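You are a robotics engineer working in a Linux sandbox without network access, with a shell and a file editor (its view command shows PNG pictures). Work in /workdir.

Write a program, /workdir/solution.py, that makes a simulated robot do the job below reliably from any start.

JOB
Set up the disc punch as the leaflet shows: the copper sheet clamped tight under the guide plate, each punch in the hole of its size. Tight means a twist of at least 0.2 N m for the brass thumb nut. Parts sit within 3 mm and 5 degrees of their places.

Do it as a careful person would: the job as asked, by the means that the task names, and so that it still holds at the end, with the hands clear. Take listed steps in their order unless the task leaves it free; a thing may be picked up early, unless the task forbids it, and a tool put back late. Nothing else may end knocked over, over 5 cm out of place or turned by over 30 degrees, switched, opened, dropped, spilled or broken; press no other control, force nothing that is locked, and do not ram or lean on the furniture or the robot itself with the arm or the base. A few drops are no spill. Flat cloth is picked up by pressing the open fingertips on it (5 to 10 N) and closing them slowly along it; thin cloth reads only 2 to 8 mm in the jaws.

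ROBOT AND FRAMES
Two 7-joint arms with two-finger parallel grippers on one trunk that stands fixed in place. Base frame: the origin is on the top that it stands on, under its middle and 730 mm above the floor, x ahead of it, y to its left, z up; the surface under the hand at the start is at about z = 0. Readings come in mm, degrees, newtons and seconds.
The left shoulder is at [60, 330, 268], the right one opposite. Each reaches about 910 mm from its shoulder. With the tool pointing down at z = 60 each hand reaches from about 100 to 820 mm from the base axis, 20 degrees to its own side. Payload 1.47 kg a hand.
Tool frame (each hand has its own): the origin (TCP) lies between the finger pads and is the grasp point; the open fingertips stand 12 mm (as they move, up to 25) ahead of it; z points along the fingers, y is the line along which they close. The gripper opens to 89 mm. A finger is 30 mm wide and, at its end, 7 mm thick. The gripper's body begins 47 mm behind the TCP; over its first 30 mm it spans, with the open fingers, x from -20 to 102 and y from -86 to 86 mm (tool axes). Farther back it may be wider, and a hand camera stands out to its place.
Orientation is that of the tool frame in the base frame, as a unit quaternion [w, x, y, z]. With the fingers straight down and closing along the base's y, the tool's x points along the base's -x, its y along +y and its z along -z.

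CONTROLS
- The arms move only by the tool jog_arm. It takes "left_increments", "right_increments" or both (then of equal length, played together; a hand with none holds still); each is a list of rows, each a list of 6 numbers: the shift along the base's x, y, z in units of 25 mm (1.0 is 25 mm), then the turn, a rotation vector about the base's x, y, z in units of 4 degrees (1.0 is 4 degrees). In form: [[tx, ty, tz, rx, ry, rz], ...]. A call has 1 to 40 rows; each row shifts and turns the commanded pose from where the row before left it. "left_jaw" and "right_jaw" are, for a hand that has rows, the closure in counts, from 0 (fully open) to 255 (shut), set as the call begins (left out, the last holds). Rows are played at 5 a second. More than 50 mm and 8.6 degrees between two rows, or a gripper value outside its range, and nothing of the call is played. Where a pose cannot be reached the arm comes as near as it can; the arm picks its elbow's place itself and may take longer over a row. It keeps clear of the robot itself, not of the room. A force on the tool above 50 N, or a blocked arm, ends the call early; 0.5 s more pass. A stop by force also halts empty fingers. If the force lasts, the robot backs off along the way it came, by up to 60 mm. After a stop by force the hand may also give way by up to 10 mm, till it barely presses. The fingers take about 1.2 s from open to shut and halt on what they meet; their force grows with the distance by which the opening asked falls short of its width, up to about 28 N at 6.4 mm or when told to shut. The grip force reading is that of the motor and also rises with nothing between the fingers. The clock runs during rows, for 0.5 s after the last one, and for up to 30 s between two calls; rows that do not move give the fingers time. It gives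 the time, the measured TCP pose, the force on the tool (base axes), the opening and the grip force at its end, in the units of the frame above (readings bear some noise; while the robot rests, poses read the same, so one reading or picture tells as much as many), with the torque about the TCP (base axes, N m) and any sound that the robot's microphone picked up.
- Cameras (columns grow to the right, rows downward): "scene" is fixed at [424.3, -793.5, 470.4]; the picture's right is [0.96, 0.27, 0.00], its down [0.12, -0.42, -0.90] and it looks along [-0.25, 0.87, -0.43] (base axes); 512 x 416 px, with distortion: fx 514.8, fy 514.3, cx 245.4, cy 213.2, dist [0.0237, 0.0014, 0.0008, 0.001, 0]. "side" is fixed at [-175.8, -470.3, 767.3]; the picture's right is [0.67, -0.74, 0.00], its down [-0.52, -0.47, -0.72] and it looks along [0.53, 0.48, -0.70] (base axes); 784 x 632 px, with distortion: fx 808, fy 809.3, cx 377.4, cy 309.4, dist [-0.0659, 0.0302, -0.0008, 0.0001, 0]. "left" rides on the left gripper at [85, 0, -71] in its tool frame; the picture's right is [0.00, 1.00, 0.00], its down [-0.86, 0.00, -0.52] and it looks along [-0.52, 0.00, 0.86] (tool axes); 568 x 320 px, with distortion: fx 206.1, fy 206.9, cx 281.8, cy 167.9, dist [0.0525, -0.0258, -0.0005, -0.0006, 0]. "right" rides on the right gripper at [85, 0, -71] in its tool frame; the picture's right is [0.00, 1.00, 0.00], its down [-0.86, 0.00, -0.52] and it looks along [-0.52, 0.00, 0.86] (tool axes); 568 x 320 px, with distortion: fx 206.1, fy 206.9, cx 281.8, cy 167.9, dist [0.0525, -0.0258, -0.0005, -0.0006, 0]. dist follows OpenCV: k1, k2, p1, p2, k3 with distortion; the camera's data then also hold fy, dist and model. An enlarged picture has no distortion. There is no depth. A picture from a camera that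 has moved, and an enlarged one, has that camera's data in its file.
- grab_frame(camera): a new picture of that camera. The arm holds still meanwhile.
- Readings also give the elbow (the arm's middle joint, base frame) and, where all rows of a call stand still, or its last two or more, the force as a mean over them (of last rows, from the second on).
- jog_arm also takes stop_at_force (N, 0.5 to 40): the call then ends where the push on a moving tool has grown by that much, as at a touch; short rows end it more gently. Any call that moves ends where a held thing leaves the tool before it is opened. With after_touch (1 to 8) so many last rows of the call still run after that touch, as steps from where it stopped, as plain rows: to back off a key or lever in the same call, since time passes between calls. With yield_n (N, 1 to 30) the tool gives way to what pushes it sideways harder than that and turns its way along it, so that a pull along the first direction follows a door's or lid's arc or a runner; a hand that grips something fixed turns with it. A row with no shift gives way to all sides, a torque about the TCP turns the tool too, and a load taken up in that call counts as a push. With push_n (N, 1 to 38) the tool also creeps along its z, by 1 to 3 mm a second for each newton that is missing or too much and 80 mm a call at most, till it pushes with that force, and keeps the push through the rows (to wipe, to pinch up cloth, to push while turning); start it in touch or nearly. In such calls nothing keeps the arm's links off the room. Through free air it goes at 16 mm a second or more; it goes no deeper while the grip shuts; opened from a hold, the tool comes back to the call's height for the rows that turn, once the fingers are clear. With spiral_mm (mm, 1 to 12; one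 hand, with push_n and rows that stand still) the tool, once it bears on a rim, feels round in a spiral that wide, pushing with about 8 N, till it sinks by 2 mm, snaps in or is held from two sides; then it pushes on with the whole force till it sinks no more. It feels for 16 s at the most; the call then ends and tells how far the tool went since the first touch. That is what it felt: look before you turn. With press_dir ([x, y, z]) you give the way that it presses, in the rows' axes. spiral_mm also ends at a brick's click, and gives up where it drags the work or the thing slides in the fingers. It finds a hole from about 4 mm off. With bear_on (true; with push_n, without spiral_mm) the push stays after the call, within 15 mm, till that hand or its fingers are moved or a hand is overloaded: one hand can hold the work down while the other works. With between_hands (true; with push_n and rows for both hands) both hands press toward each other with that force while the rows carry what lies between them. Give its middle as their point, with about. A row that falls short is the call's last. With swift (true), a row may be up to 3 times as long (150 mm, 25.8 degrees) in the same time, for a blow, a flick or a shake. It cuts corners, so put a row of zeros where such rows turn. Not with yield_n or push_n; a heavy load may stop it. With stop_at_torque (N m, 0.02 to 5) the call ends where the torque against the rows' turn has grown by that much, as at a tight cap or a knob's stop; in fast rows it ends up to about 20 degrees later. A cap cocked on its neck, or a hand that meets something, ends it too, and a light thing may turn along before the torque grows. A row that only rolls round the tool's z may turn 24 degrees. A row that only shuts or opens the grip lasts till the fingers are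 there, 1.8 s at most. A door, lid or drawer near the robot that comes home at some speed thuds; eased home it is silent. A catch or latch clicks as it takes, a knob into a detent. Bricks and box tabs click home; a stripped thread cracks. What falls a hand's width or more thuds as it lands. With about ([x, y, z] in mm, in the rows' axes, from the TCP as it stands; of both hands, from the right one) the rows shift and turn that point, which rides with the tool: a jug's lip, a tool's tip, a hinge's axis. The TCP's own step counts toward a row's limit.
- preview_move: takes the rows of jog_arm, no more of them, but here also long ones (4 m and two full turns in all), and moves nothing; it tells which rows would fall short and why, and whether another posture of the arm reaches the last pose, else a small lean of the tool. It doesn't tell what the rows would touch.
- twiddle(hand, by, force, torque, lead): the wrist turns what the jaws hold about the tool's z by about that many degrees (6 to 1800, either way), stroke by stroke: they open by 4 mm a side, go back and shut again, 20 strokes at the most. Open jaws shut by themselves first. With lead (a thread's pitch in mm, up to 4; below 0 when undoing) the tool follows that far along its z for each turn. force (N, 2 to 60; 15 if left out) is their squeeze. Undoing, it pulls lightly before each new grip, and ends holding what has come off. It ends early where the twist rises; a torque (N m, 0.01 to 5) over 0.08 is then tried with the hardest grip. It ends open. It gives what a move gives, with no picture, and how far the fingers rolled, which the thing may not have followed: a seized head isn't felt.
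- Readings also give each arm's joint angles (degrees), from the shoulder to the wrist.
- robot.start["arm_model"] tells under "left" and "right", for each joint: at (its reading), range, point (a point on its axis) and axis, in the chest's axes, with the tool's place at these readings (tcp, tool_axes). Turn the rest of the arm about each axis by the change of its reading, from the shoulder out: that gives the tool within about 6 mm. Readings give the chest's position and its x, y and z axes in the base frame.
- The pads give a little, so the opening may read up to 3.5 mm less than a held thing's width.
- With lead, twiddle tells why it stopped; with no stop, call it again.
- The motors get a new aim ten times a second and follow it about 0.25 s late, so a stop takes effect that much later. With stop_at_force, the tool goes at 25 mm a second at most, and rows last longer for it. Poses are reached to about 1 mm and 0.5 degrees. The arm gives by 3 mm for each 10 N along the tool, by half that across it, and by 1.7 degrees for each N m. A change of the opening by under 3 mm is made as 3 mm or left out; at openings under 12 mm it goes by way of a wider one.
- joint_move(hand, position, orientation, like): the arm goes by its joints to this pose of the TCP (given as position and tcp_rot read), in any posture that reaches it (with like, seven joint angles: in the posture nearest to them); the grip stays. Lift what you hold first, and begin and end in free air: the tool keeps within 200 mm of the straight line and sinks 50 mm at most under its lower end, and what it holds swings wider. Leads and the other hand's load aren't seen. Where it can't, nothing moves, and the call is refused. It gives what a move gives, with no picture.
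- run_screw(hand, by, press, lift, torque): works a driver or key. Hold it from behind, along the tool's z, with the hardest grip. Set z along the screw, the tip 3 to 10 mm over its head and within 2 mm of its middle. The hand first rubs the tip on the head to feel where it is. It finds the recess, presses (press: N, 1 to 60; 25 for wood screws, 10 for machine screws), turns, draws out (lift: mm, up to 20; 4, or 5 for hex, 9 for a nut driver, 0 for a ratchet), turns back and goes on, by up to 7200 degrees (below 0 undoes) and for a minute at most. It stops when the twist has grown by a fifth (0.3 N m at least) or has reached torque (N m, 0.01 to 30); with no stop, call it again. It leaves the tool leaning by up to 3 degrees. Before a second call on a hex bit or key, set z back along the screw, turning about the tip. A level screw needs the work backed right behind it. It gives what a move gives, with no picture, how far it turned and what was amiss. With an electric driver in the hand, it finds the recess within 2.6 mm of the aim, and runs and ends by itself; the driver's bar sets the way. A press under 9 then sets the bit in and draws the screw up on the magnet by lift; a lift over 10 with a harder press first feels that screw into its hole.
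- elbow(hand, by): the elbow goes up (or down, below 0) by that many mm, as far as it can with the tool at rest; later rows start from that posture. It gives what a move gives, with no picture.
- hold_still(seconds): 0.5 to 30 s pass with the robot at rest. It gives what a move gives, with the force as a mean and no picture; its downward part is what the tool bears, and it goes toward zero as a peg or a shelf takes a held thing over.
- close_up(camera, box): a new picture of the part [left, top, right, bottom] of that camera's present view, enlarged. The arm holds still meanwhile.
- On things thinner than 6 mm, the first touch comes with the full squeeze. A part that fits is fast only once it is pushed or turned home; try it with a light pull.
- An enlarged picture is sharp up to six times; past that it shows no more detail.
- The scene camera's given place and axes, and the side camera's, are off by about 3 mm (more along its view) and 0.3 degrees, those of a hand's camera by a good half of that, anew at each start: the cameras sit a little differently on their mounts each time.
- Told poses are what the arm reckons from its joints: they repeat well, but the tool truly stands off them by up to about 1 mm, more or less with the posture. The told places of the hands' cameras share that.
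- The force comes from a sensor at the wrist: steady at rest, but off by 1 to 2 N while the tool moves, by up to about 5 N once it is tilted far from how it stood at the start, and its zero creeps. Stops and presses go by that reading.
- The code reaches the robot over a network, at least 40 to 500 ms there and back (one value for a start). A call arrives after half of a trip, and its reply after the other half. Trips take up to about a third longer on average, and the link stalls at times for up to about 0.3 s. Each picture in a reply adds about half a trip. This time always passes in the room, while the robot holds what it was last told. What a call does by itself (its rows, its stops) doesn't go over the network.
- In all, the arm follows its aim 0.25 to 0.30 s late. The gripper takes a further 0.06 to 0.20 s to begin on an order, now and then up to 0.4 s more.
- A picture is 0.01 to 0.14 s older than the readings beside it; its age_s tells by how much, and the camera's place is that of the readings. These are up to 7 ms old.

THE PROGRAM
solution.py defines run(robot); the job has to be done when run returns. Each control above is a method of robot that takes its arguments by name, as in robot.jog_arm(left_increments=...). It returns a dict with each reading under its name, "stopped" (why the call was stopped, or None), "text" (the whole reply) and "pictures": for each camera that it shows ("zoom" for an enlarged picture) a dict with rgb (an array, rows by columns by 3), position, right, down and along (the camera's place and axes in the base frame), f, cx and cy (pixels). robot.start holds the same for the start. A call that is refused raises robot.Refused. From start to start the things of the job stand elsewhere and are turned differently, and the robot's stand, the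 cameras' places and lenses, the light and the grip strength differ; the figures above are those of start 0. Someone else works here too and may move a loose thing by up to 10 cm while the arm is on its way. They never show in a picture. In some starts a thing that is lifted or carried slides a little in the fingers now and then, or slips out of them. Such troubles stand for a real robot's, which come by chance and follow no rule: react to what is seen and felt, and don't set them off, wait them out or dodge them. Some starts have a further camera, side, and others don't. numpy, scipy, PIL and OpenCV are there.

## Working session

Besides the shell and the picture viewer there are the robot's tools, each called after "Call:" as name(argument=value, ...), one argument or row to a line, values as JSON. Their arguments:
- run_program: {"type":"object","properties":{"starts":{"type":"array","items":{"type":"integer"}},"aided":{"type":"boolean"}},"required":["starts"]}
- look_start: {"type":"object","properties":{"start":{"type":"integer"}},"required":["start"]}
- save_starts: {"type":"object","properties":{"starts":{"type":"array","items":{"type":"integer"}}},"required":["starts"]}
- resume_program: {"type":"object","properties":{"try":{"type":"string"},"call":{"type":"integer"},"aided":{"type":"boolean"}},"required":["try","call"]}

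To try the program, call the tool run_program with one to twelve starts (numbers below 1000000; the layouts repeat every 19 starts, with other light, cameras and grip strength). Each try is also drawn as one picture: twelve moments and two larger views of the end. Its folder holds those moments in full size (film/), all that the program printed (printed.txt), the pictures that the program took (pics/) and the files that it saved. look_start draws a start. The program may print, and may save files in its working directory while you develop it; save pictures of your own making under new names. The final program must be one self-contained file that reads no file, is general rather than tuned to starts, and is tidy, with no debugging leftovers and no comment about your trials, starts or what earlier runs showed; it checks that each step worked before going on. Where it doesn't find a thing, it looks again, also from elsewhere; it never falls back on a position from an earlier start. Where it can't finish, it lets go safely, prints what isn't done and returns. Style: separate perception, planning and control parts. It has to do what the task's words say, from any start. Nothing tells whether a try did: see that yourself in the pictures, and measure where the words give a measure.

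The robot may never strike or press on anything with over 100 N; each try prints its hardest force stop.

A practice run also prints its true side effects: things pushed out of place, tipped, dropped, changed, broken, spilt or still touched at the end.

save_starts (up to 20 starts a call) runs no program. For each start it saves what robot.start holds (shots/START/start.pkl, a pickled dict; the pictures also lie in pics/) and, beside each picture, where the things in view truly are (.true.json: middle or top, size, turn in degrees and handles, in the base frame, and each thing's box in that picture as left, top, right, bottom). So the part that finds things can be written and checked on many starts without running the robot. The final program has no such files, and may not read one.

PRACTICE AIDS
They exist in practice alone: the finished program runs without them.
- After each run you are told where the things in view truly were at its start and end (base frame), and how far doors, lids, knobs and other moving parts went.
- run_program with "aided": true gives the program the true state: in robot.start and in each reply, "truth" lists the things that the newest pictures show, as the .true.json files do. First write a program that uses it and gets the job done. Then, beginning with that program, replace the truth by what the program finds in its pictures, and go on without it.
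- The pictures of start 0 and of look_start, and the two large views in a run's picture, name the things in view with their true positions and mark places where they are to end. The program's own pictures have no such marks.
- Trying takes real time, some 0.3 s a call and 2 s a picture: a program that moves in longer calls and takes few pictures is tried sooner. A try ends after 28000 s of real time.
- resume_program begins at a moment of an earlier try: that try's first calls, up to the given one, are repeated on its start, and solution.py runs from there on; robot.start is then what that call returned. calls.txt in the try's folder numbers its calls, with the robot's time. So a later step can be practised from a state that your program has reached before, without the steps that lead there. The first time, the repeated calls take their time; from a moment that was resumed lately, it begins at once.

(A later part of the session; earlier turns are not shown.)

```bash
cd /workdir && cat src/40_plan.py
```

```text
# ======================================================================================
# Planning
# ======================================================================================

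SHOULDERS = {"left": np.array([60.0, 330.0, 268.0]), "right": np.array([60.0, -330.0, 268.0])}
SIDES = {"left": 1, "right": -1}
UPPER_ARM, FOREARM, WRIST_OFFSET, TOOL_LENGTH = 298.0, 351.0, 76.0, 247.0
FINGER_HALF_WIDTH, FULL_OPENING = 15.0, 88.8
PICK_HOVER, PLACE_HOVER, STRAIGHT_RISE, CARRY_HEIGHT = 55.0, 30.0, 38.0, 78.0
RELEASE_PLAY, STEEP_PITCH = 5.0, 55
PITCHES = (0, -15, 15, -25, 30, -35, 45, STEEP_PITCH)
SAG = 12.0  # room left under a load in case it sinks in the fingers


@dataclass
class Scene:
    """What is known of the table."""

    die: Part
    leaflet: np.ndarray
    holders: dict = field(default_factory=dict)
    loose: list = field(default_factory=list)
    fitted: list = field(default_factory=list)

    def note_holders(self):
        """The rest and the stand are known by the parts that they hold."""
        slabs = [part for part in self.loose if isinstance(part.shape, Slab)
                 and abs(part.bottom - REST_BAR.height) < 3]
        if len(slabs) == 2 and abs(length(slabs[0].top - slabs[1].top) - 100) < 5:
            frame = level((slabs[0].top + slabs[1].top) * [0.5, 0.5, 0], yaw_of(slabs[1].pose))
            bars = [Part(REST_BAR, frame @ pose((x, y, REST_BAR.height)))
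                    for x in (-36, 36) for y in (-50, 50)]
            self.holders[REST] = [Part(REST, frame @ pose(REST.height * UP)), *bars]
        row = sorted((part.top for part in self.loose if part.shape.width < 15 and part.top[2] > 55),
                     key=lambda top: -top[1])
        if len(row) == 3 and length(row[2] - row[0]) < 80 and length(row[0] + row[2] - 2 * row[1]) < 9:
            frame = level((*row[1][:2], STAND.height), bearing(row[2] - row[0]))
            self.holders[STAND] = [Part(STAND, frame @ pose((-18, 24, 0)))]

    def surroundings(self):
        lean = np.degrees(np.arctan2(LEAFLET_DEPTH, LEAFLET_HEIGHT))
        slope = np.hypot(LEAFLET_DEPTH, LEAFLET_HEIGHT)
        leaflet = self.leaflet @ pose(turn=(-lean, 0, 0)) @ pose((0, 100, slope / 2))
        wall = apply(self.leaflet, (0, LEAFLET_DEPTH, 0))[0]
        solids = [Solid(leaflet, (LEAFLET_WIDTH / 2 + 5, 103, slope / 2)),
                  Solid(pose((wall + 500, 0, 0)), (500, 2000, 2000)),
                  Solid(pose(), (50, 50, 120), round=True)]
        for shoulder in SHOULDERS.values():
            foot = pose(shoulder * [1, 1, 0])
            solids.append(Solid(foot, (62, 62, 330), round=True))
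        return solids

    def things(self, without=None):
        base = Part(DIE_BASE, shifted(self.die.pose, (DIE_BASE.height - DIE.height) * UP))
        parts = [self.die, base, *itertools.chain(*self.holders.values()), *self.loose, *self.fitted]
        stud = np.array([STUD_WIDTH, STUD_WIDTH, STUD_HEIGHT]) / 2
        return ([part.solid for part in parts if part is not without]
                + [Solid(self.die.pose @ pose((*at, stud[2])), stud, round=True) for at in STUDS])

    def screens(self, part):
        """What may hide some of a part's edges."""
        if isinstance(part.shape, Slab):
            return [other.solid for other in self.loose + self.fitted if not isinstance(other.shape, Slab)]
        return self.things(part)

    def obstacles(self, without=None):
        return self.surroundings() + self.things(without)


@dataclass
class Load:
    """A part in the fingers, with its pose in the tool's frame and the tool pose that took it."""

    shape: object
    grip: np.ndarray
    source: np.ndarray

    @classmethod
    def taken(cls, part, tool):
        """Closing fingers centre a part and square it to their pads."""
        grip = inverse(tool) @ part.pose
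        square = pose(origin(grip) * [1, 0, 1], (0, bearing(grip[[2, 0], 2]), 0))
        if isinstance(part.shape, Slab):
            square = square @ level((0, 0, 0), 90 * round(yaw_of(inverse(square) @ grip) / 90))
        elif abs(grip[1, 2]) > 0.6:
            square = inverse(tool) @ level(part.top, bearing(part.pose[:, 2])) @ pose(turn=(0, 90, 0))
        return cls(part.shape, square, tool)

    @property
    def by_its_ends(self):
        return abs(self.grip[1, 2]) > 0.6

    @property
    def width(self):
        return self.shape.height if self.by_its_ends else self.shape.width

    def at(self, tool):
        return Part(self.shape, tool @ self.grip)

    @property
    def points(self):
        solid = self.at(np.eye(4)).solid
        return apply(solid.pose, block(*zip(-solid.half, solid.half), spacing=8))


def finger_reach(opening):
    """How far the fingertips stand ahead of the TCP."""
    return np.interp(opening, [0, 8, 23, 33, 47, 61, 75, 89],
                     [24.2, 25.0, 25.3, 24.7, 23.3, 20.9, 17.3, 12.3])


def fingertip_height(tool, opening):
    """The height of the fingertips' lowest corner."""
    corners = [(side * FINGER_HALF_WIDTH, 0, finger_reach(opening)) for side in (1, -1)]
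    return apply(tool, corners)[:, 2].min()


def block(*ranges, spacing):
    """Points on the faces of a box."""
    axes = [np.linspace(low, high, int(np.ceil((high - low) / spacing)) + 1) for low, high in ranges]
    points = np.stack(np.meshgrid(*axes), axis=-1).reshape(-1, 3)
    return points[((points == points[0]) | (points == points[-1])).any(axis=1)]


@cache
def gripper_points(opening):
    """Points on the gripper in the tool's frame, each with the room that it should be given."""
    tip, gap = finger_reach(opening), opening / 2
    pieces = [(block((-15, 15), (gap, gap + 7), (tip - 40, tip), spacing=5), 0),            # finger
              (block((-8, 8), (gap + 7, gap + 15), (tip - 40, tip - 12), spacing=5), 0),    # its rib
              (block((-18, 18), (gap, gap + 42), (-77, tip - 45), spacing=14), 5),          # links
              (block((-38, 38), (0, 60), (-150, -52), spacing=25), 8),                      # body
              (block((68, 112), (0, 18), (-108, -60), spacing=12), 7),                      # camera
              (block((-62, 80), (0, 25), (-155, -102), spacing=28), 10)]                    # its mount
    half = np.vstack([np.c_[points, np.full(len(points), room)] for points, room in pieces])
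    return np.vstack([half, half * [1, -1, 1, 1]])


def finger_solids(tool, opening):
    return [Solid(tool @ pose((0, side * (opening / 2 + 9), finger_reach(opening) - 45)), (16, 9, 45))
            for side in (1, -1)]


class Posture:
    """How an arm stands, with its elbow up, when the tool is at a pose."""

    def __init__(self, hand, tool):
        shoulder, axis = SHOULDERS[hand], tool[:3, 2]
        self.flange = origin(tool) - TOOL_LENGTH * axis
        self.elbow = shoulder + UPPER_ARM * UP
        for _ in range(4):
            back = self.elbow - self.flange
            offset = unit(back - (back @ axis) * axis)
            self.wrist = self.flange + WRIST_OFFSET * offset
            out = self.wrist - shoulder
            self.stretch = length(out)
            cosine = (UPPER_ARM ** 2 + self.stretch ** 2 - FOREARM ** 2) / (2 * UPPER_ARM * self.stretch)
            rise = np.arctan2(out[2], length(out[:2])) + np.arccos(np.clip(cosine, -1, 1))
            self.elbow = shoulder + UPPER_ARM * (np.cos(rise) * direction(bearing(out)) + np.sin(rise) * UP)
        self.twist = bearing(-offset @ tool[:3, :2])
        forearm = self.wrist - self.elbow
        self.bend = bearing((forearm @ axis, -forearm @ offset))
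        self.from_other_arm = length(([self.flange, origin(tool)] - shoulder * [1, -1, 1])[:, :2]).min()

    @property
    def possible(self):
        return (115 < self.stretch < 635 and abs(self.twist) < 162 and self.bend > 15
                and self.from_other_arm > 195)

    @property
    def strain(self):
        return ((self.twist / 130) ** 4 + max(0, self.stretch - 450) / 100
                + (max(0, 165 - self.stretch) / 13) ** 2 + max(0, 250 - self.from_other_arm) / 10)

    @property
    def points(self):
        """The wrist and the forearm as balls."""
        centres = [self.flange, *np.linspace(self.wrist, (self.wrist + self.elbow) / 2, 3)]
        return np.c_[centres, np.full(4, 62.0)]


def clearance(solids, tool, opening, load=None):
    """The least distance between the gripper, with what it holds, and the solids."""
    local = gripper_points(round(opening))
    if load:
        local = np.vstack([local, np.pad(load.points, ((0, 0), (0, 1)))])
    points, middle = apply(tool, local[:, :3]), apply(tool, (20, 0, -45))
    near = [solid for solid in solids if solid.distance(middle) < 190]
    return min(((solid.distance(points) - local[:, 3]).min() for solid in near), default=40.0)


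def arm_is_clear(scene, posture):
    leaflet, wall = scene.surroundings()[:2]
    centres, radii = posture.points[:, :3], posture.points[:, 3]
    return (np.minimum.reduce([leaflet.distance(centres), wall.distance(centres), centres[:, 2] - 65])
            > radii).all()


def above(tool, rise):
    """The pose that lies higher by rise; once clear of its work, a leaning tool also draws back."""
    return shifted(tool, rise * UP - np.clip(rise - STRAIGHT_RISE, 0, 90) * tool[:3, 2] * [1, 1, 0])


def way_up(tool, rise):
    return [above(tool, min(rise, STRAIGHT_RISE)), above(tool, rise)]


def awkwardness(scene, solids, hand, tool, opening):
    """A cost for working at a pose; infinite where the arm can't be there."""
    postures = Posture(hand, tool), Posture(hand, above(tool, PICK_HOVER))
    if not all(posture.possible and arm_is_clear(scene, posture) for posture in postures):
        return np.inf
    local = gripper_points(round(opening))
    points = apply(tool, local[:, :3])
    room = clearance(solids, tool, opening)
    if room < 0.5 or (points[:, 2] < local[:, 3]).any():
        return np.inf
    from_pedestal = length((points - SHOULDERS[hand])[:, :2]).min()
    return postures[0].strain + 8 / (1 + min(room, 20)) + max(0, 85 - from_pedestal) / 2


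def arm_coordinates(hand, tool):
    """Reach and swing about the shoulder, height, the heading relative to the swing, pitch, roll."""
    offset = origin(tool) - SHOULDERS[hand]
    heading, pitch, roll = tool_angles(tool)
    swing = bearing(offset)
    return np.array([length(offset[:2]), swing, tool[2, 3], (heading - swing) % 360, pitch, roll])


def arm_pose(hand, reach, swing, height, turn=180.0, pitch=0.0, roll=0.0):
    at = SHOULDERS[hand] * [1, 1, 0] + reach * direction(swing) + height * UP
    return tool_pose(at, swing + turn, pitch, roll)


def sweep(hand, start, end, tuck=0.0):
    """Poses between two sets of arm coordinates. The wrist never passes its stop on the way."""
    change = np.abs(np.array(end) - start)
    way = length([change[0], np.radians(change[1]) * max(start[0], end[0]), change[2]])
    count = int(max(way + tuck, 3 * change[3:].max()) / 22) + 2
    rows = np.linspace(start, end, count)
    bulge = min(max(0, 260 - (start[0] + end[0]) / 2), way / 3) - tuck
    rows[:, 0] += bulge * np.sin(np.linspace(0, np.pi, count))
    return [arm_pose(hand, *row) for row in rows]


def plan_route(scene, hand, start, goal, opening, load):
    """The lowest clear way from one pose to another, or None."""
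    solids = scene.obstacles()
    lowest = max(min(start[2, 3], goal[2, 3]),
                 CARRY_HEIGHT + start[2, 3] - load.at(start).bottom if load else 135)
    for tuck, height in itertools.product((0, 90), lowest + np.array([0, 15, 30, 50, 80, 130, 220])):
        up, down = (way_up(tool, max(0, height - tool[2, 3])) for tool in (start, goal))
        poses = sweep(hand, arm_coordinates(hand, up[1]), arm_coordinates(hand, down[1]), tuck)
        postures = [Posture(hand, tool) for tool in poses]
        if (np.abs(np.diff([posture.twist for posture in postures])) > 90).any():
            continue
        if all(arm_is_clear(scene, posture) and clearance(solids, shifted(tool, -SAG * UP), opening, load) > 8
               for tool, posture in zip(poses[1:-1], postures[1:-1])):
            return [up[0], *poses, down[0], goal]
    return None


def grip_pose(point, low, width, heading, pitch, aside=0.0):
    """The pose with the pads on the vertical through a point and their lowest corner at height low."""
    tool, tip = tool_pose((0, 0, 0), heading, pitch), finger_reach(width)
    corner = -FINGER_HALF_WIDTH * np.sign(pitch)
    contact = apply(tool, (corner * min(1, abs(pitch) / 55) + aside, 0, tip))
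    return shifted(tool, (*(np.array(point[:2]) - contact[:2]), low - apply(tool, (corner, 0, tip))[2]))


def grasps(part, pitch):
    """Ways to take a part, as (cost, tool poses that all hold it alike)."""
    shape = part.shape
    if isinstance(shape, Slab):
        bites = (9.3, 6.5, 4.5) if shape is PLATE else (8.0, 4.5, -1.5)
        for (cost, bite), aside, heading in itertools.product(zip((2.5, 4, 7), bites),
                                                              (0, -14, 14, -28, 28), (0, 180)):
            yield (cost + abs(aside) / 3,
                   [part.pose @ grip_pose((aside, 0), -bite, shape.width, heading, pitch)])
    elif 8 < tilt_of(part.pose) < 172:
        headings = bearing(part.pose[:, 2]) + np.array([0, 180])
        depths = (NUT.head / 2,) if shape is NUT else (18, 6, 32, 48)
        for (cost, depth), bite, heading in itertools.product(enumerate(depths), (9, 3), headings):
            point = apply(part.pose, -depth * UP)
            low = max(point[2] - bite, part.bottom + 0.8)
            yield cost + 6 / bite, [grip_pose(point, low, shape.width, heading, pitch)]
        if abs(tilt_of(part.pose) - 90) < 12 and abs(pitch) <= 30:
            low = part.bottom + shape.width / 4
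            for aside, heading in itertools.product((0, -7, 7, -13, 13), headings + 90):
                yield 3 + abs(aside) / 8, [grip_pose(part.middle, low, shape.height, heading, pitch, aside)]
    else:
        outward = min((part.top - shoulder for shoulder in SHOULDERS.values()), key=length)
        for bite, aside in itertools.product((14.5, 7.5) if shape is NUT else (28, 20, 12), (0, -7, 7)):
            yield (70 / bite + abs(aside) / 8,
                   [grip_pose(part.top, part.bottom + shape.height - bite, shape.width, heading, pitch, aside)
                    for heading in bearing(outward) + np.arange(0, 360, 15)])


def placements(scene, hand, load, target, spins, without=None):
    """The tool poses that put a load at a pose turned by one of the spins: (cost, pose), best first."""
    solids, found = scene.obstacles(without), []
    for spin in spins:
        tool = level(origin(target), spin) @ shifted(target, -origin(target)) @ inverse(load.grip)
        if tool[2, 2] < -0.45:
            found.append((awkwardness(scene, solids, hand, tool, load.width + RELEASE_PLAY), tool))
    return sorted((item for item in found if item[0] < np.inf), key=lambda item: item[0])


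def free_spots(scene, hand, without=None):
    """Places on the table with much room about them, best first."""
    spots = np.array([(x, y, 8.0) for x in range(170, 431, 20) for y in range(-330, 191, 20)])
    room = np.min([solid.distance(spots) for solid in scene.obstacles(without)], axis=0)
    reach = length((spots - SHOULDERS[hand])[:, :2])
    order = np.argsort(np.abs(reach - 370) / 12 - np.minimum(room, 105))
    kept = []
    for index in order[(reach[order] > 240) & (reach[order] < 560)]:
        if all(length(spots[index] - spot) > 50 for spot, _ in kept):
            kept.append((spots[index], room[index]))
    return kept[:5]


def lean(part, tool):
    """By how much the tool would have to lean to hold the part upright."""
    return 180 - tilt_of(inverse(tool) @ part.pose)


def can_be_raised(scene, solids, part):
    """Whether a hand can lean so far over the top of a lying part that it can stand it up."""
    _, (tool,) = min(itertools.islice(grasps(part, STEEP_PITCH), 2), key=lambda way: lean(part, way[1][0]))
    return any(awkwardness(scene, solids, hand, tool, FULL_OPENING) < 3 for hand in SHOULDERS)


def set_downs(scene, hand, load, lying, without=None):
    """Tool poses that leave a load on a free spot, upright or else on its side."""
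    shape, solids = load.shape, scene.obstacles(without)
    for spot, room in free_spots(scene, hand, without):
        if room < length(load.at(np.eye(4)).solid.half) + 3:
            continue
        targets = [level((*spot[:2], shape.height))]
        if lying:
            targets = [pose((*spot[:2], shape.width / 2), (0, side, 0)) for side in (90, -90)]
        for target in targets:
            tools = (tool for _, tool in placements(scene, hand, load, target, range(0, 360, 15), without)
                     if not lying or can_be_raised(scene, solids, load.at(tool)))
            yield from itertools.islice(tools, 3)


def onward_cost(scene, hand, part, tool, seat):
    """What it takes to bring a part to its seat once it is held like this."""
    load = Load.taken(part, tool)
    if tilt_of(part.pose) < 30:
        direct = placements(scene, hand, load, seat, symmetries(part.shape), part)
        if direct:
            return direct[0][0]
    angle = lean(part, tool)
    if angle < 58 and next(set_downs(scene, hand, load, False, part), None) is not None:
        return 12 + angle / 10
    return 30 + abs(angle - 90) / 10 if angle < 148 and not isinstance(part.shape, Slab) else np.inf


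def plan_picks(scene, part, seat):
    """(hand, tool pose, opening) for taking a part, best first."""
    solids, ready, serial = scene.obstacles(part), [], itertools.count()
    ways = [(cost + abs(pitch) / 10 + risk, Load.taken(part, tools[0]).width + play, tools)
            for pitch in PITCHES for cost, tools in grasps(part, pitch) for play, risk in ((18, 0), (7, 3))]
    for cost, opening, tools in sorted(ways, key=lambda way: way[0]):
        while ready and ready[0][0] < cost + 2:
            yield heapq.heappop(ready)[2:]
        for hand in SHOULDERS:
            costs = np.array([awkwardness(scene, solids, hand, tool, opening) for tool in tools])
            if costs.min() < np.inf:
                costs += cost + onward_cost(scene, hand, part, tools[0], seat)
            for index in np.argsort(costs)[:4]:
                if costs[index] < np.inf:
                    heapq.heappush(ready, (costs[index], next(serial), hand, tools[index], opening))
    while ready:
        yield heapq.heappop(ready)[2:]


def lookout(hand, x, y, height):
    """A pose high over the table with the camera over (x, y), looking to the hand's own side."""
    side = SIDES[hand]
    coordinates = arm_coordinates(hand, tool_pose((x, y + 85 * side, height), 90 * side))
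    coordinates[0] = np.clip(coordinates[0], 250, 620)
    return arm_pose(hand, *coordinates)


def survey_stations(hand, attempt):
    """Poses from which a hand sees its half of the table; each attempt has other ones."""
    first, last = (150, -170) if hand == "left" else (-380, 20)
    near, far, slide = ((250, 400, 0), (400, 190, 40), (330, 410, -40))[attempt % 3]
    rows = np.arange(first, last - SIDES[hand], -80 * SIDES[hand]) + slide * SIDES[hand]
    return [lookout(hand, x, y, 330) for x, y in zip(itertools.cycle((near, far)), rows)]


def inspection_stations(hand, point):
    """Three poses that show a point from well apart."""
    x, back = np.clip(point[0], 250, 340), -SIDES[hand]
    if abs(point[1] - SHOULDERS[hand][1]) < 220:
        x = 350
    return [lookout(hand, x + dx, point[1] + back * dy, 290)
            for dx, dy in ((-70, 40), (70, 40), (0, 190))]
```

```bash
cd /workdir && cat src/50_arm.py; cat dev/build.sh dev/sub.py dev/tr.sh
```

```text
# ======================================================================================
# Control
# ======================================================================================


class Setback(Exception):
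    """A step didn't work; a new look at the table and another go may mend it."""


class Unfinished(Exception):
    """The job can't be carried on."""


class Arm:
    """One arm with its gripper and camera."""

    def __init__(self, robot, hand):
        self.robot, self.hand = robot, hand
        self.camera = HandCamera()
        self.load, self.least_opening = None, 0.0
        self.park = arm_pose(hand, 300, 50 * SIDES[hand], 350)
        self.read(robot.start)

    def read(self, reply):
        """Takes in the readings of a reply and gives the reason for its stop, if any."""
        w, x, y, z = reply[f"{self.hand}_tcp_rot"]
        turn = Rotation.from_quat([x, y, z, w]).as_rotvec(degrees=True)
        self.tool = pose(reply[f"{self.hand}_position"], turn)
        self.opening = reply[f"{self.hand}_gripper_width"]
        self.twist = SIDES[self.hand] * reply[f"{self.hand}_joint angles"][6]
        self.elbow = np.array(reply[f"{self.hand}_elbow"])
        stop = reply["stopped"] or ""
        if self.load and ("left the tool" in stop or self.opening < self.least_opening):
            name, self.load = self.load.shape.name, None
            raise Setback(f"the {name} left the fingers")
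        return stop

    def rows(self, poses, step=np.inf, turn=np.inf):
        rows = []
        for start, end in zip([self.tool, *poses], poses):
            shift, spin = origin(end) - origin(start), turn_of(end @ inverse(start))
            count = int(max(length(shift) / step, length(spin) / turn)) + 1
            rows += [(np.r_[shift / 25, spin / 4] / count).tolist()] * count
        return rows

    def jog(self, poses, step=30.0, rest=0, opening=None, **options):
        """Moves through poses, then rests for so many rows. Gives the reason for a stop, if any."""
        if opening is not None:
            options[f"{self.hand}_jaw"] = int(np.clip(round(255 * (1 - opening / FULL_OPENING)), 0, 255))
        rows = self.rows(poses, step, 8.0) + [[0.0] * 6] * rest
        for first in range(0, len(rows), 40):
            options[f"{self.hand}_increments"] = rows[first:first + 40]
            stop = self.read(self.robot.jog_arm(**options))
            if stop:
                return stop
        return ""

    def move(self, poses, **options):
        """Moves through free air. Tells whether the last pose was reached."""
        stop = self.jog(poses, **options)
        if stop:
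            raise Setback(f"the {self.hand} hand was stopped: {stop}")
        return length(origin(self.tool) - origin(poses[-1])) < 4

    def follow(self, route, **options):
        """Goes along a route, and back again if it falls short. Tells whether it got to the end."""
        if self.move(route, rest=1, **options):
            return True
        reached = np.argmin([np.linalg.norm((tool - self.tool) * [100, 100, 100, 1]) for tool in route])
        self.move(route[max(reached - 1, 0)::-1])
        return False

    def reaches(self, route, then=(), margin=0.0):
        """Whether a route can be gone, and the poses after it, also if these are nearer by a margin."""
        inward = margin * direction(bearing(SHOULDERS[self.hand] - origin(route[-1])))
        spare = [shifted(tool, inward) for tool in (*then[::-1], route[-1]) if margin]
        rows = self.rows([*route[::-4][::-1], *then, *spare])
        return "fall short" not in self.robot.preview_move(**{f"{self.hand}_increments": rows})["text"]

    def settle(self, goal):
        """Creeps up on a pose as closely as the motors allow. Tells whether it is in reach."""
        for _ in range(4):
            if not self.move([goal], step=8, rest=1):
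                return False
            if length((origin(self.tool) - origin(goal))[:2]) < 0.3:
                break
        return True

    def touch(self, goal, force, step=1.2):
        """Goes slowly to a pose, or as far as the first touch. Tells whether it touched."""
        return bool(self.jog([goal], step=step, stop_at_force=force))

    def rise(self, height, step=12.0):
        self.move(way_up(self.tool, height), step=step)

    def set_opening(self, opening):
        if abs(opening - self.opening) > 1.5:
            self.jog([], rest=2 + int(abs(opening - self.opening) / 14), opening=opening)

    def grip(self, load):
        """Closes the fingers, on the thin sheet only lightly. Tells whether they hold the load."""
        self.set_opening(load.width - 2.4 if load.shape is SHEET else 0)
        if -1.7 < self.opening - load.width < 1.2:
            self.load, self.least_opening = load, load.width - (2.0 if load.shape is SHEET else 4.0)
            return True
        self.set_opening(max(self.opening, load.width) + RELEASE_PLAY)
        return False

    def release(self):
        opening, self.load = self.load.width + RELEASE_PLAY, None
        self.jog([], rest=4, opening=opening)

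    def screw(self, **limit):
        """Turns the nut between the fingers clockwise. Gives the reason for a stop, if any."""
        return self.read(self.robot.twiddle(hand=self.hand, by=1800, lead=THREAD_LEAD, **limit))

    def unwind(self):
        """Brings the wrist to the middle of its range."""
        self.move([self.tool @ level((0, 0, 0), turn) for turn in np.linspace(0, self.twist, 4)[1:]])

    def stand_by(self):
        """From wherever it starts, draws in above the table and then swings to its parking pose."""
        start = arm_coordinates(self.hand, self.tool)
        start[3] += 360 * round((180 + self.twist - start[3]) / 360)
        end = arm_coordinates(self.hand, self.park)
        drawn_in = np.array([end[0], start[1], end[2], start[3], 0, 0])
        self.move(sweep(self.hand, start, drawn_in) + sweep(self.hand, drawn_in, end), opening=FULL_OPENING)
        self.square_up()

    def square_up(self):
        """At the parking pose, takes the posture with the elbow straight up."""
        x, y, z, w = Rotation.from_matrix(self.park[:3, :3]).as_quat().tolist()
        self.read(self.robot.joint_move(hand=self.hand, position=origin(self.park).tolist(),
                                        orientation=[w, x, y, z], like=[-50, -30, 0, 125, 0, 85, 0]))

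    def raise_elbow(self):
        sag = Posture(self.hand, self.tool).elbow[2] - self.elbow[2]
        if sag > 30:
            self.read(self.robot.elbow(hand=self.hand, by=float(sag)))

    def view(self, box):
        picture = self.robot.close_up(camera=self.hand, box=box)["pictures"]["zoom"]
        tool = self.tool.copy()
        axes = np.array([picture["right"], picture["down"], picture["along"]]).T
        tool[:3, :3] = axes @ HandCamera.NOMINAL[:3, :3].T
        return View(picture, self.camera, tool)

    def look(self, point, radius):
        return self.view(self.camera.box_around(self.tool, point, radius))

    def look_over_table(self):
        """From a lookout, the strip of the table that the fingers don't hide."""
        middle = HandCamera.CENTRE[0] + 0.6 * SIDES[self.hand] * (self.tool[0, 3] - 300)
        return self.view([int(middle) - 178, 0, int(middle) + 178, 200])


cd /workdir; cat src/*.py "$@" > solution.py; python -m py_compile solution.py && wc -l solution.py
def sub(f, a, b, n=1):
    p='/workdir/'+f; s=open(p).read()
    assert s.count(a)>=1, ('missing',f,a[:60])
    assert n==0 or s.count(a)==n, ('count',s.count(a),f,a[:60])
    open(p,'w').write(s.replace(a,b))
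def between(f,a,b,new):
    s=open('/workdir/'+f).read(); i=s.index(a); j=s.index(b,i) if b else len(s)
    open('/workdir/'+f,'w').write(s[:i]+new+s[j:])
K,S,F,P,A,J=['src/'+n+'.py' for n in '10_kit 20_see 30_find 40_plan 50_arm 60_job'.split()]; H='dev/harness.py'; G='src/00_head.py'
#!/bin/sh
# tr.sh run pattern : condensed trace
grep -E "$2" /workdir/runs/$1/trace.txt | sed 's/ ttilt0//; s/  */ /g; s/out of reach, approached as far as the arm can//; s/the arm would meet/meets/; s/\[ /[/g; s/ yaw0.0 tilt0.0//' | cut -c1-${3:-170}
```

```bash
cd /workdir && cat src/60_job.py
```

```text
@dataclass(frozen=True)
class Step:
    """A part, and where the middle of its top comes when it is put on, in the die's frame."""

    shape: object
    place: tuple


CLAMPED = SHEET.height + PLATE.height
NUT_ENTRY, NUT_TRAVEL = 8.2, 7.5
STEPS = (Step(SHEET, (0, 0, SHEET.height)),
         Step(PLATE, (0, 0, CLAMPED)),
         *(Step(NUT, (*at, CLAMPED + NUT.height + NUT_TRAVEL)) for at in STUDS),
         *(Step(PUNCHES[size], (*at, CLAMPED - PLATE.height + Punch.height)) for size, at in HOLES.items()))
PLATE_STEP = STEPS[1]
NUT_STEPS = tuple(step for step in STEPS if step.shape is NUT)
TIGHTENING_TORQUES = (0.3, 0.27, 0.24)
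SETBACKS_ALLOWED = 14


def field_of_view(shape):
    return shape.length / 2 + 20 if isinstance(shape, Slab) else shape.height / 2 + 28


class Job:
    def __init__(self, robot):
        self.arms = {hand: Arm(robot, hand) for hand in SHOULDERS}
        self.arm = self.arms["left"]
        self.scene = None
        self.die_seen_by = {}
        self.done = {}
        self.tight = False
        self.scenery = []
        self.failed_grasps = []
        self.mishap = None

    # ---- Getting about

    def use(self, hand):
        """Makes a hand the working one; the other waits at its parking pose."""
        if hand != self.arm.hand:
            self.withdraw()
            self.arm = self.arms[hand]

    def withdraw(self):
        if length(origin(self.arm.tool) - origin(self.arm.park)) > 20:
            if self.travel(self.arm.park):
                self.arm.square_up()
            else:
                self.arm.rise(2 * PICK_HOVER)
                self.arm.stand_by()

    def travel(self, goal, then=(), opening=None, margin=0.0):
        """Goes to a pose if that, and the poses to come after it, can be reached."""
        arm = self.arm
        arm.raise_elbow()
        if self.scene:
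            widest = max(arm.opening, opening or 0)
            route = plan_route(self.scene, arm.hand, arm.tool, goal, widest, arm.load)
        else:
            route = sweep(arm.hand, arm_coordinates(arm.hand, arm.tool), arm_coordinates(arm.hand, goal))
        return bool(route) and arm.reaches(route, then, margin) and arm.follow(route, opening=opening)

    def both_hands(self):
        for hand in sorted(self.arms, key=lambda hand: hand != self.arm.hand):
            self.use(hand)
            yield hand

    # ---- Looking

    def survey(self, attempt):
        return [self.arm.look_over_table() for hand in self.both_hands()
                for station in survey_stations(hand, attempt)
                if self.travel(station, opening=FULL_OPENING)]

    def get_bearings(self):
        for arm in self.arms.values():
            arm.stand_by()
        for attempt in range(3):
            views = self.survey(attempt)
            die = find_die(views)
            leaflet = find_leaflet(views, die) if die else None
            if leaflet is not None:
                break
        else:
            raise Unfinished("the die and its leaflet can't be found")
        self.scene, self.mishap = Scene(die, leaflet), die.top
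        for _ in self.both_hands():
            self.calibrate()
        self.count_parts(views)

    def calibrate(self):
        """Finds the die, and how the hand's camera truly sits, from views on three sides."""
        arm, die, views = self.arm, self.scene.die, []
        swing = bearing(die.top - SHOULDERS[arm.hand])
        for turn in sorted((60, 180, 300), key=lambda turn: abs(turn - 180 - 3 * arm.twist)):
            if self.travel(tool_pose(die.top + 25 * direction(swing + turn) + 125 * UP, swing + turn)):
                views.append(arm.look(die.top, 80))
        start = np.mean([searched([view], DIE, die.pose, lattice((9, 9, 0), 1.5), 1.5).pose for view in views], axis=0)
        frame, error = fit(views, DIE.outline, start, freedom(yaw=2, mount=2), (7, *WIDE_REACH))
        arm.camera.mount = arm.camera.mount @ error
        if len(views) < 2 or agreement(views, DIE.outline, frame) < 0.6:
            raise Unfinished(f"the {arm.hand} camera doesn't show the die clearly")
        self.die_seen_by[arm.hand] = die.pose = frame

    def look_at(self, part):
        """A close view of a part from where the hand is."""
        return self.arm.look(part.middle, field_of_view(part.shape) - 12).past(self.scene.screens(part))

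    def views_of(self, point, radius):
        """Close views of a spot from three sides."""
        if abs(point[1] + 70) > 110:
            self.use("left" if point[1] > 0 else "right")
        return [self.arm.look(point, radius) for station in inspection_stations(self.arm.hand, point)
                if self.travel(station, opening=FULL_OPENING)]

    def inspect(self, guess):
        """The part that a close look shows at a guess, or None."""
        views = self.views_of(guess.top, field_of_view(guess.shape) + 10)
        views = [view.past(self.scene.screens(guess)) for view in views]
        return identify(views, guess) if len(views) > 1 else None

    def missing(self):
        wanted = Counter(step.shape for step in STEPS if step not in self.done)
        return wanted - Counter(part.shape for part in self.scene.loose)

    def is_new(self, part):
        """Whether a find is neither part of the surroundings nor something known already."""
        known = [self.scene.die, *self.scene.loose, *self.scene.fitted]
        if isinstance(part.shape, Slab):
            twins = [other for other in known if other.shape in (part.shape, DIE if part.shape is PLATE else None)]
            taken = any(length(other.top - part.top) < 7 for other in twins)
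        else:
            taken = any(other.solid.distance(part.top) < 4 for other in known if other.shape in kin(part.shape))
        return not taken and all(solid.distance(part.top) > 6 for solid in self.scene.surroundings())

    def count_parts(self, views):
        """Lists the loose parts that a survey shows, and looks closer for those that it lacks."""
        scene = self.scene
        scene.loose = []
        for shape in (SHEET, PLATE):
            if shape in self.missing():
                guesses = slab_guesses(views, shape, [REST_BAR.height + shape.height])
                scene.loose += [guess for guess in guesses if guess.quality > 0.8 and self.is_new(guess)][:1]
        for shape, heights in ((NUT, [13]), (PUNCHES[16], [53, 58])):
            guesses = [guess for guess in round_guesses(views, shape, heights) if self.is_new(guess)]
            for part in ranked(identify_upright(views, guess) for guess in guesses[:45]):
                if part.quality > SURE and part.shape in self.missing() and self.is_new(part):
                    scene.loose.append(part)
        scene.note_holders()
        for shape in list(self.missing()):
            for guess in itertools.islice(filter(self.is_new, self.suspects(views, shape)), 5):
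                if shape not in self.missing():
                    break
                part = self.inspect(guess)
                if part and self.is_new(part):
                    scene.loose.append(part)
                else:
                    self.scenery.append(guess.top)
        if not self.missing() and not self.scenery:
            self.scenery = [guess.top for shape in (NUT, PUNCHES[16])
                            for guess in self.suspects(views, shape) if self.is_new(guess)]

    def suspects(self, views, shape):
        """Places where a part may lie that has fallen: those that are new and in the open first."""
        if isinstance(shape, Slab):
            return slab_guesses(views, shape, shape.height + np.arange(0, 50, 9))
        solids = self.scene.obstacles()

        def doubt(guess):
            old = any(length((guess.top - spot) * [1, 1, 0.4]) < 12 for spot in self.scenery)
            buried = min(solid.distance(guess.top - lump(shape)[1] * UP) for solid in solids) < 2
            far = length(guess.top - self.mishap) / 2
            return 0.4 * old + 0.2 * buried + far / 600 - guess.quality

        return sorted(round_guesses(views, shape, np.arange(3, 100, 5.0)), key=doubt)

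    def locate(self, step):
        """A loose part for a step, as it lies now."""
        for attempt in range(4):
            if attempt:
                self.count_parts(self.survey(attempt))
            guesses = [part for part in self.scene.loose if part.shape == step.shape]
            if guesses:
                guess = min(guesses, key=lambda part: length(part.top - origin(self.seat(step))))
                part = self.inspect(guess)
                self.scene.loose.remove(guess)
                if part:
                    self.scene.loose.append(part)
                    if part.shape == step.shape:
                        return part
                self.mishap = guess.top
        raise Unfinished(f"the {step.shape.name} can't be found")

    def check_work(self):
        """Looks at all that has been put on, and takes back the steps whose parts are out of place."""
        views = self.views_of(self.scene.die.top + 25 * UP, field_of_view(DIE))
        correction = inverse(self.seat_error(views))
        for step, part in list(self.done.items()):
            if step.shape is SHEET and PLATE_STEP in self.done:
                continue
            seen = seen_again([view.past(self.scene.screens(part)) for view in views], part)
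            if not (seen and self.is_seated(Part(step.shape, correction @ seen.pose), step)):
                self.scene.fitted.remove(self.done.pop(step))

    # ---- Handling

    def seat(self, step):
        return self.die_seen_by[self.arm.hand] @ pose(step.place)

    def is_seated(self, part, step):
        offset = inverse(self.seat(step)) @ part.pose
        turned = min(abs(wrapped(yaw_of(offset) - spin)) for spin in symmetries(part.shape))
        sunk = NUT_TRAVEL if part.shape is NUT else 0
        return (length(origin(offset)[:2]) < 2.2 and -2.5 - sunk < offset[2, 3] < 2.5
                and tilt_of(offset) < 4 and (turned < 3 or not isinstance(part.shape, Slab)))

    def approaches(self, part, step):
        """Goes over one grasp in reach after the other, first those unlike the ones that failed."""
        for margin, since in ((7, 0), (3, len(self.failed_grasps))):
            for hand, grasp, opening in itertools.islice(plan_picks(self.scene, part, self.seat(step)), 120):
                if any(hand == other and alike(grasp, failed) for other, failed in self.failed_grasps[since:]):
                    continue
                self.use(hand)
                self.arm.set_opening(opening)
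                if self.travel(above(grasp, PICK_HOVER), [above(grasp, PLACE_HOVER), grasp], margin=margin):
                    yield grasp
                    self.failed_grasps.append((hand, grasp))

    def take_hold(self, part, grasp):
        """From over a grasp, aims once more, goes down and grips. Tells whether that worked."""
        arm = self.arm
        seen = follow_up(self.look_at(part), part)
        if not seen:
            raise Setback(f"the {part.shape.name} is no longer where it was")
        if isinstance(part.shape, Slab) or tilt_of(part.pose) > 45:
            grasp = seen.pose @ inverse(part.pose) @ grasp
        else:
            grasp = shifted(grasp, seen.top - part.top)
        if not arm.settle(shifted(grasp, 28 * UP)):
            return False
        if part.shape is SHEET and fingertip_height(inverse(seen.pose) @ grasp, SHEET.width) > -2:
            arm.set_opening(SHEET.width + 6)
            arm.touch(shifted(grasp, -9 * UP), force=3, step=0.8)
        else:
            arm.touch(grasp, force=4, step=2.5)
        return arm.tool[2, 3] < grasp[2, 3] + 3 and arm.grip(Load.taken(seen, arm.tool))

    def pick(self, part, step):
        for tries, grasp in enumerate(self.approaches(part, step), 1):
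            if self.take_hold(part, grasp):
                self.scene.loose.remove(part)
                self.arm.rise(PLACE_HOVER, step=8)
                return
            self.arm.rise(PICK_HOVER)
            if tries == 5:
                raise Setback(f"the fingers get no hold on the {part.shape.name}")
        raise Unfinished(f"neither hand can get at the {part.shape.name}")

    def check_grip(self):
        """Sees how the load lies in the fingers now. Tells whether it has slid."""
        arm, load = self.arm, self.arm.load
        if load.by_its_ends:
            return False
        seen = grip_seen(self.look_at(load.at(arm.tool)), load.shape, load.grip)
        change, load.grip = inverse(load.grip) @ seen.pose, shifted(seen.pose, (0, -seen.pose[1, 3], 0))
        return length(origin(change)) > 2.5 or length(turn_of(change)) > 2

    def bring(self, choices):
        """Carries the load over the first tool pose in reach. Gives that pose, or None."""
        arm = self.arm
        for _ in range(4):
            for tool in itertools.islice(choices(), 12):
                rise = PLACE_HOVER + (10 if isinstance(arm.load.shape, Slab) else 0)
                if self.travel(shifted(tool, rise * UP), [tool]):
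                    break
            else:
                return None
            target = tool @ arm.load.grip
            if not self.check_grip():
                break
        return target @ inverse(arm.load.grip)

    def set_down(self):
        """Leaves the load on a free spot, upright if the grip allows it, or else where it came from."""
        arm = self.arm

        def choices():
            for lying in (False, True):
                yield from itertools.islice(set_downs(self.scene, arm.hand, arm.load, lying), 5)
            yield arm.load.source

        tool = self.bring(choices)
        if tool is None:
            raise Unfinished(f"there is no room to put the {arm.load.shape.name} down")
        arm.move([shifted(tool, 12 * UP)], step=8)
        arm.touch(shifted(tool, -8 * UP), force=3)
        self.scene.loose.append(arm.load.at(arm.tool))
        arm.release()
        arm.rise(PICK_HOVER)

    def lower_into_seat(self, seat):
        """Lowers the load onto its seat, feeling for the hole or stud. Tells whether it got there."""
        arm, shape = self.arm, self.arm.load.shape
        entry = STUD_HEIGHT if isinstance(shape, Slab) else NUT_ENTRY if shape is NUT else PLATE.height
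        home = min(entry - 4, 6)

        def offset():
            return arm.load.at(arm.tool).top - origin(seat)

        if not arm.settle(shifted(seat, (entry + 6) * UP) @ inverse(arm.load.grip)):
            return False
        arm.touch(shifted(arm.tool, -(offset()[2] + 4) * UP), force=3 if shape is SHEET else 7)
        if offset()[2] > 3:
            self.check_grip()
        if shape is not SHEET and 1.8 < offset()[2] < entry - 2.5:
            arm.jog([], rest=10, push_n=10, yield_n=2, press_dir=[0, 0, -1])
        for _ in range(2):
            if shape is not SHEET and home < offset()[2] < entry + 3:
                arm.jog([], rest=3, push_n=10, spiral_mm=4, press_dir=[0, 0, -1])
        return -6 < offset()[2] < home and length(offset()[:2]) < 5

    def seat_error(self, views, screens=()):
        """How far off the die shows in these views."""
        work = Part(DIE, self.die_seen_by[self.arm.hand])
        if PLATE_STEP in self.done:
            work = Part(PLATE, self.seat(PLATE_STEP))
        screens = [*screens, *(part.solid for part in self.scene.fitted + self.scene.loose
                               if part.top[2] > work.top[2] + 3 or work.shape is DIE)]
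        return work_error([view.past(screens) for view in views], work)

    def put_on(self, step):
        """Puts the load in its place. Tells whether this grip allowed it."""
        arm = self.arm

        def choices():
            return (tool for _, tool in
                    placements(self.scene, arm.hand, arm.load, self.seat(step), symmetries(step.shape)))

        for _ in range(3):
            tool = self.bring(choices)
            if tool is None:
                return False
            view = arm.look(origin(self.seat(PLATE_STEP)), 62)
            screens = [arm.load.at(arm.tool).solid, *finger_solids(arm.tool, arm.opening)]
            if self.lower_into_seat(self.seat_error([view], screens) @ tool @ arm.load.grip):
                arm.release()
                arm.rise(PICK_HOVER)
                return True
            arm.move([shifted(arm.tool, 20 * UP)], step=5)
        return False

    def sits_right(self, part, step):
        """Whether a part shows where it is thought to be, and that is its place."""
        seen = seen_again([self.look_at(part)], part)
        return bool(seen) and self.is_seated(seen, step)

    def install(self, step):
        for _ in range(6):
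            part = self.locate(step)
            if self.is_seated(part, step):
                self.scene.loose.remove(part)
                break
            hides_sheet = self.lies_on_sheet(part)
            self.pick(part, step)
            if not hides_sheet and self.put_on(step):
                part = Part(step.shape, self.seat(step))
                if not self.sits_right(part, step):
                    raise Setback(f"the {step.shape.name} doesn't show in its place")
                break
            self.set_down()
            if hides_sheet:
                raise Setback("the guide plate may have shifted the sheet")
        else:
            raise Setback(f"no grip on the {step.shape.name} lets it be put in its place")
        self.done[step] = part
        self.scene.fitted.append(part)

    def lies_on_sheet(self, part):
        return part.shape is PLATE and part.solid.distance(self.scene.die.top) < 50 and part.top[2] > DIE.height

    # ---- The nuts

    def turn_nut(self, step, **limit):
        """Turns a nut till the twist rises. Gives the reason for the stop and the nut's height."""
        arm, nut = self.arm, self.done[step]
        top = np.r_[origin(self.seat(step))[:2], nut.top[2]]
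        grasp = grip_pose(top, top[2] - 10.8, NUT.width, bearing(SHOULDERS[arm.hand] - top), 0)
        if not self.travel(above(grasp, 25), [grasp], NUT.width + 12):
            raise Setback("the nut on the stud is out of reach")
        if not arm.settle(above(grasp, 16)) or arm.touch(shifted(arm.tool, -16 * UP), force=5, step=2.5):
            raise Setback("the fingers don't get down beside the nut")
        stop = next(filter(None, (arm.screw(**limit) for _ in range(1 if limit else 5))), "")
        arm.set_opening(NUT.width + 12)
        arm.rise(PICK_HOVER)
        arm.unwind()
        lowest = Part(NUT, shifted(self.seat(step), -NUT_TRAVEL * UP))
        seen = seen_again([self.look_at(nut)], lowest)
        if not (seen and self.is_seated(seen, step)):
            return stop, False
        nut.pose = seen.pose
        return stop, nut.top[2] < lowest.top[2] + 1.5

    def tighten(self):
        """Runs both nuts down onto the plate, then tightens them in turn and the first once more."""
        for step in NUT_STEPS:
            if not any(self.turn_nut(step)[1] for _ in range(3)):
                raise Setback("a nut doesn't run down its stud")
        for step in (*NUT_STEPS, NUT_STEPS[0]):
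            results = (self.turn_nut(step, torque=torque) for torque in TIGHTENING_TORQUES)
            if not any(down and "torque asked for" in stop for stop, down in results):
                raise Setback("a nut doesn't get tight")
        self.tight = True

    # ---- The whole job

    def work(self):
        self.get_bearings()
        for setbacks in range(SETBACKS_ALLOWED):
            try:
                if setbacks:
                    self.recover()
                for step in STEPS:
                    if isinstance(step.shape, Punch) and not self.tight:
                        self.tighten()
                    if step not in self.done:
                        self.install(step)
                self.check_work()
                if not self.left_to_do():
                    return
            except Setback as setback:
                print(f"Setback: {setback}.")
                self.mishap = origin(self.arm.tool)
        raise Unfinished("there were too many setbacks")

    def recover(self):
        """Frees the hand and finds out how things stand."""
        self.free_hand()
        self.count_parts(self.survey(0))
        if self.done and not any(map(self.lies_on_sheet, self.scene.loose)):
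            self.check_work()

    def free_hand(self):
        self.arm.jog(way_up(self.arm.tool, PICK_HOVER), step=8)
        if self.arm.load:
            self.set_down()

    def left_to_do(self):
        return ([f"put on the {step.shape.name}" for step in STEPS if step not in self.done]
                + ([] if self.tight else ["tighten the nuts"]))


def run(robot):
    job = Job(robot)
    troubles = Setback, Unfinished, robot.Refused
    try:
        job.work()
        print("The disc punch is set up.")
    except troubles as reason:
        print(f"Stopped, since {reason}. Not done: {', '.join(job.left_to_do())}.")
        with suppress(*troubles):
            job.free_hand()
    with suppress(*troubles):
        job.withdraw()
```

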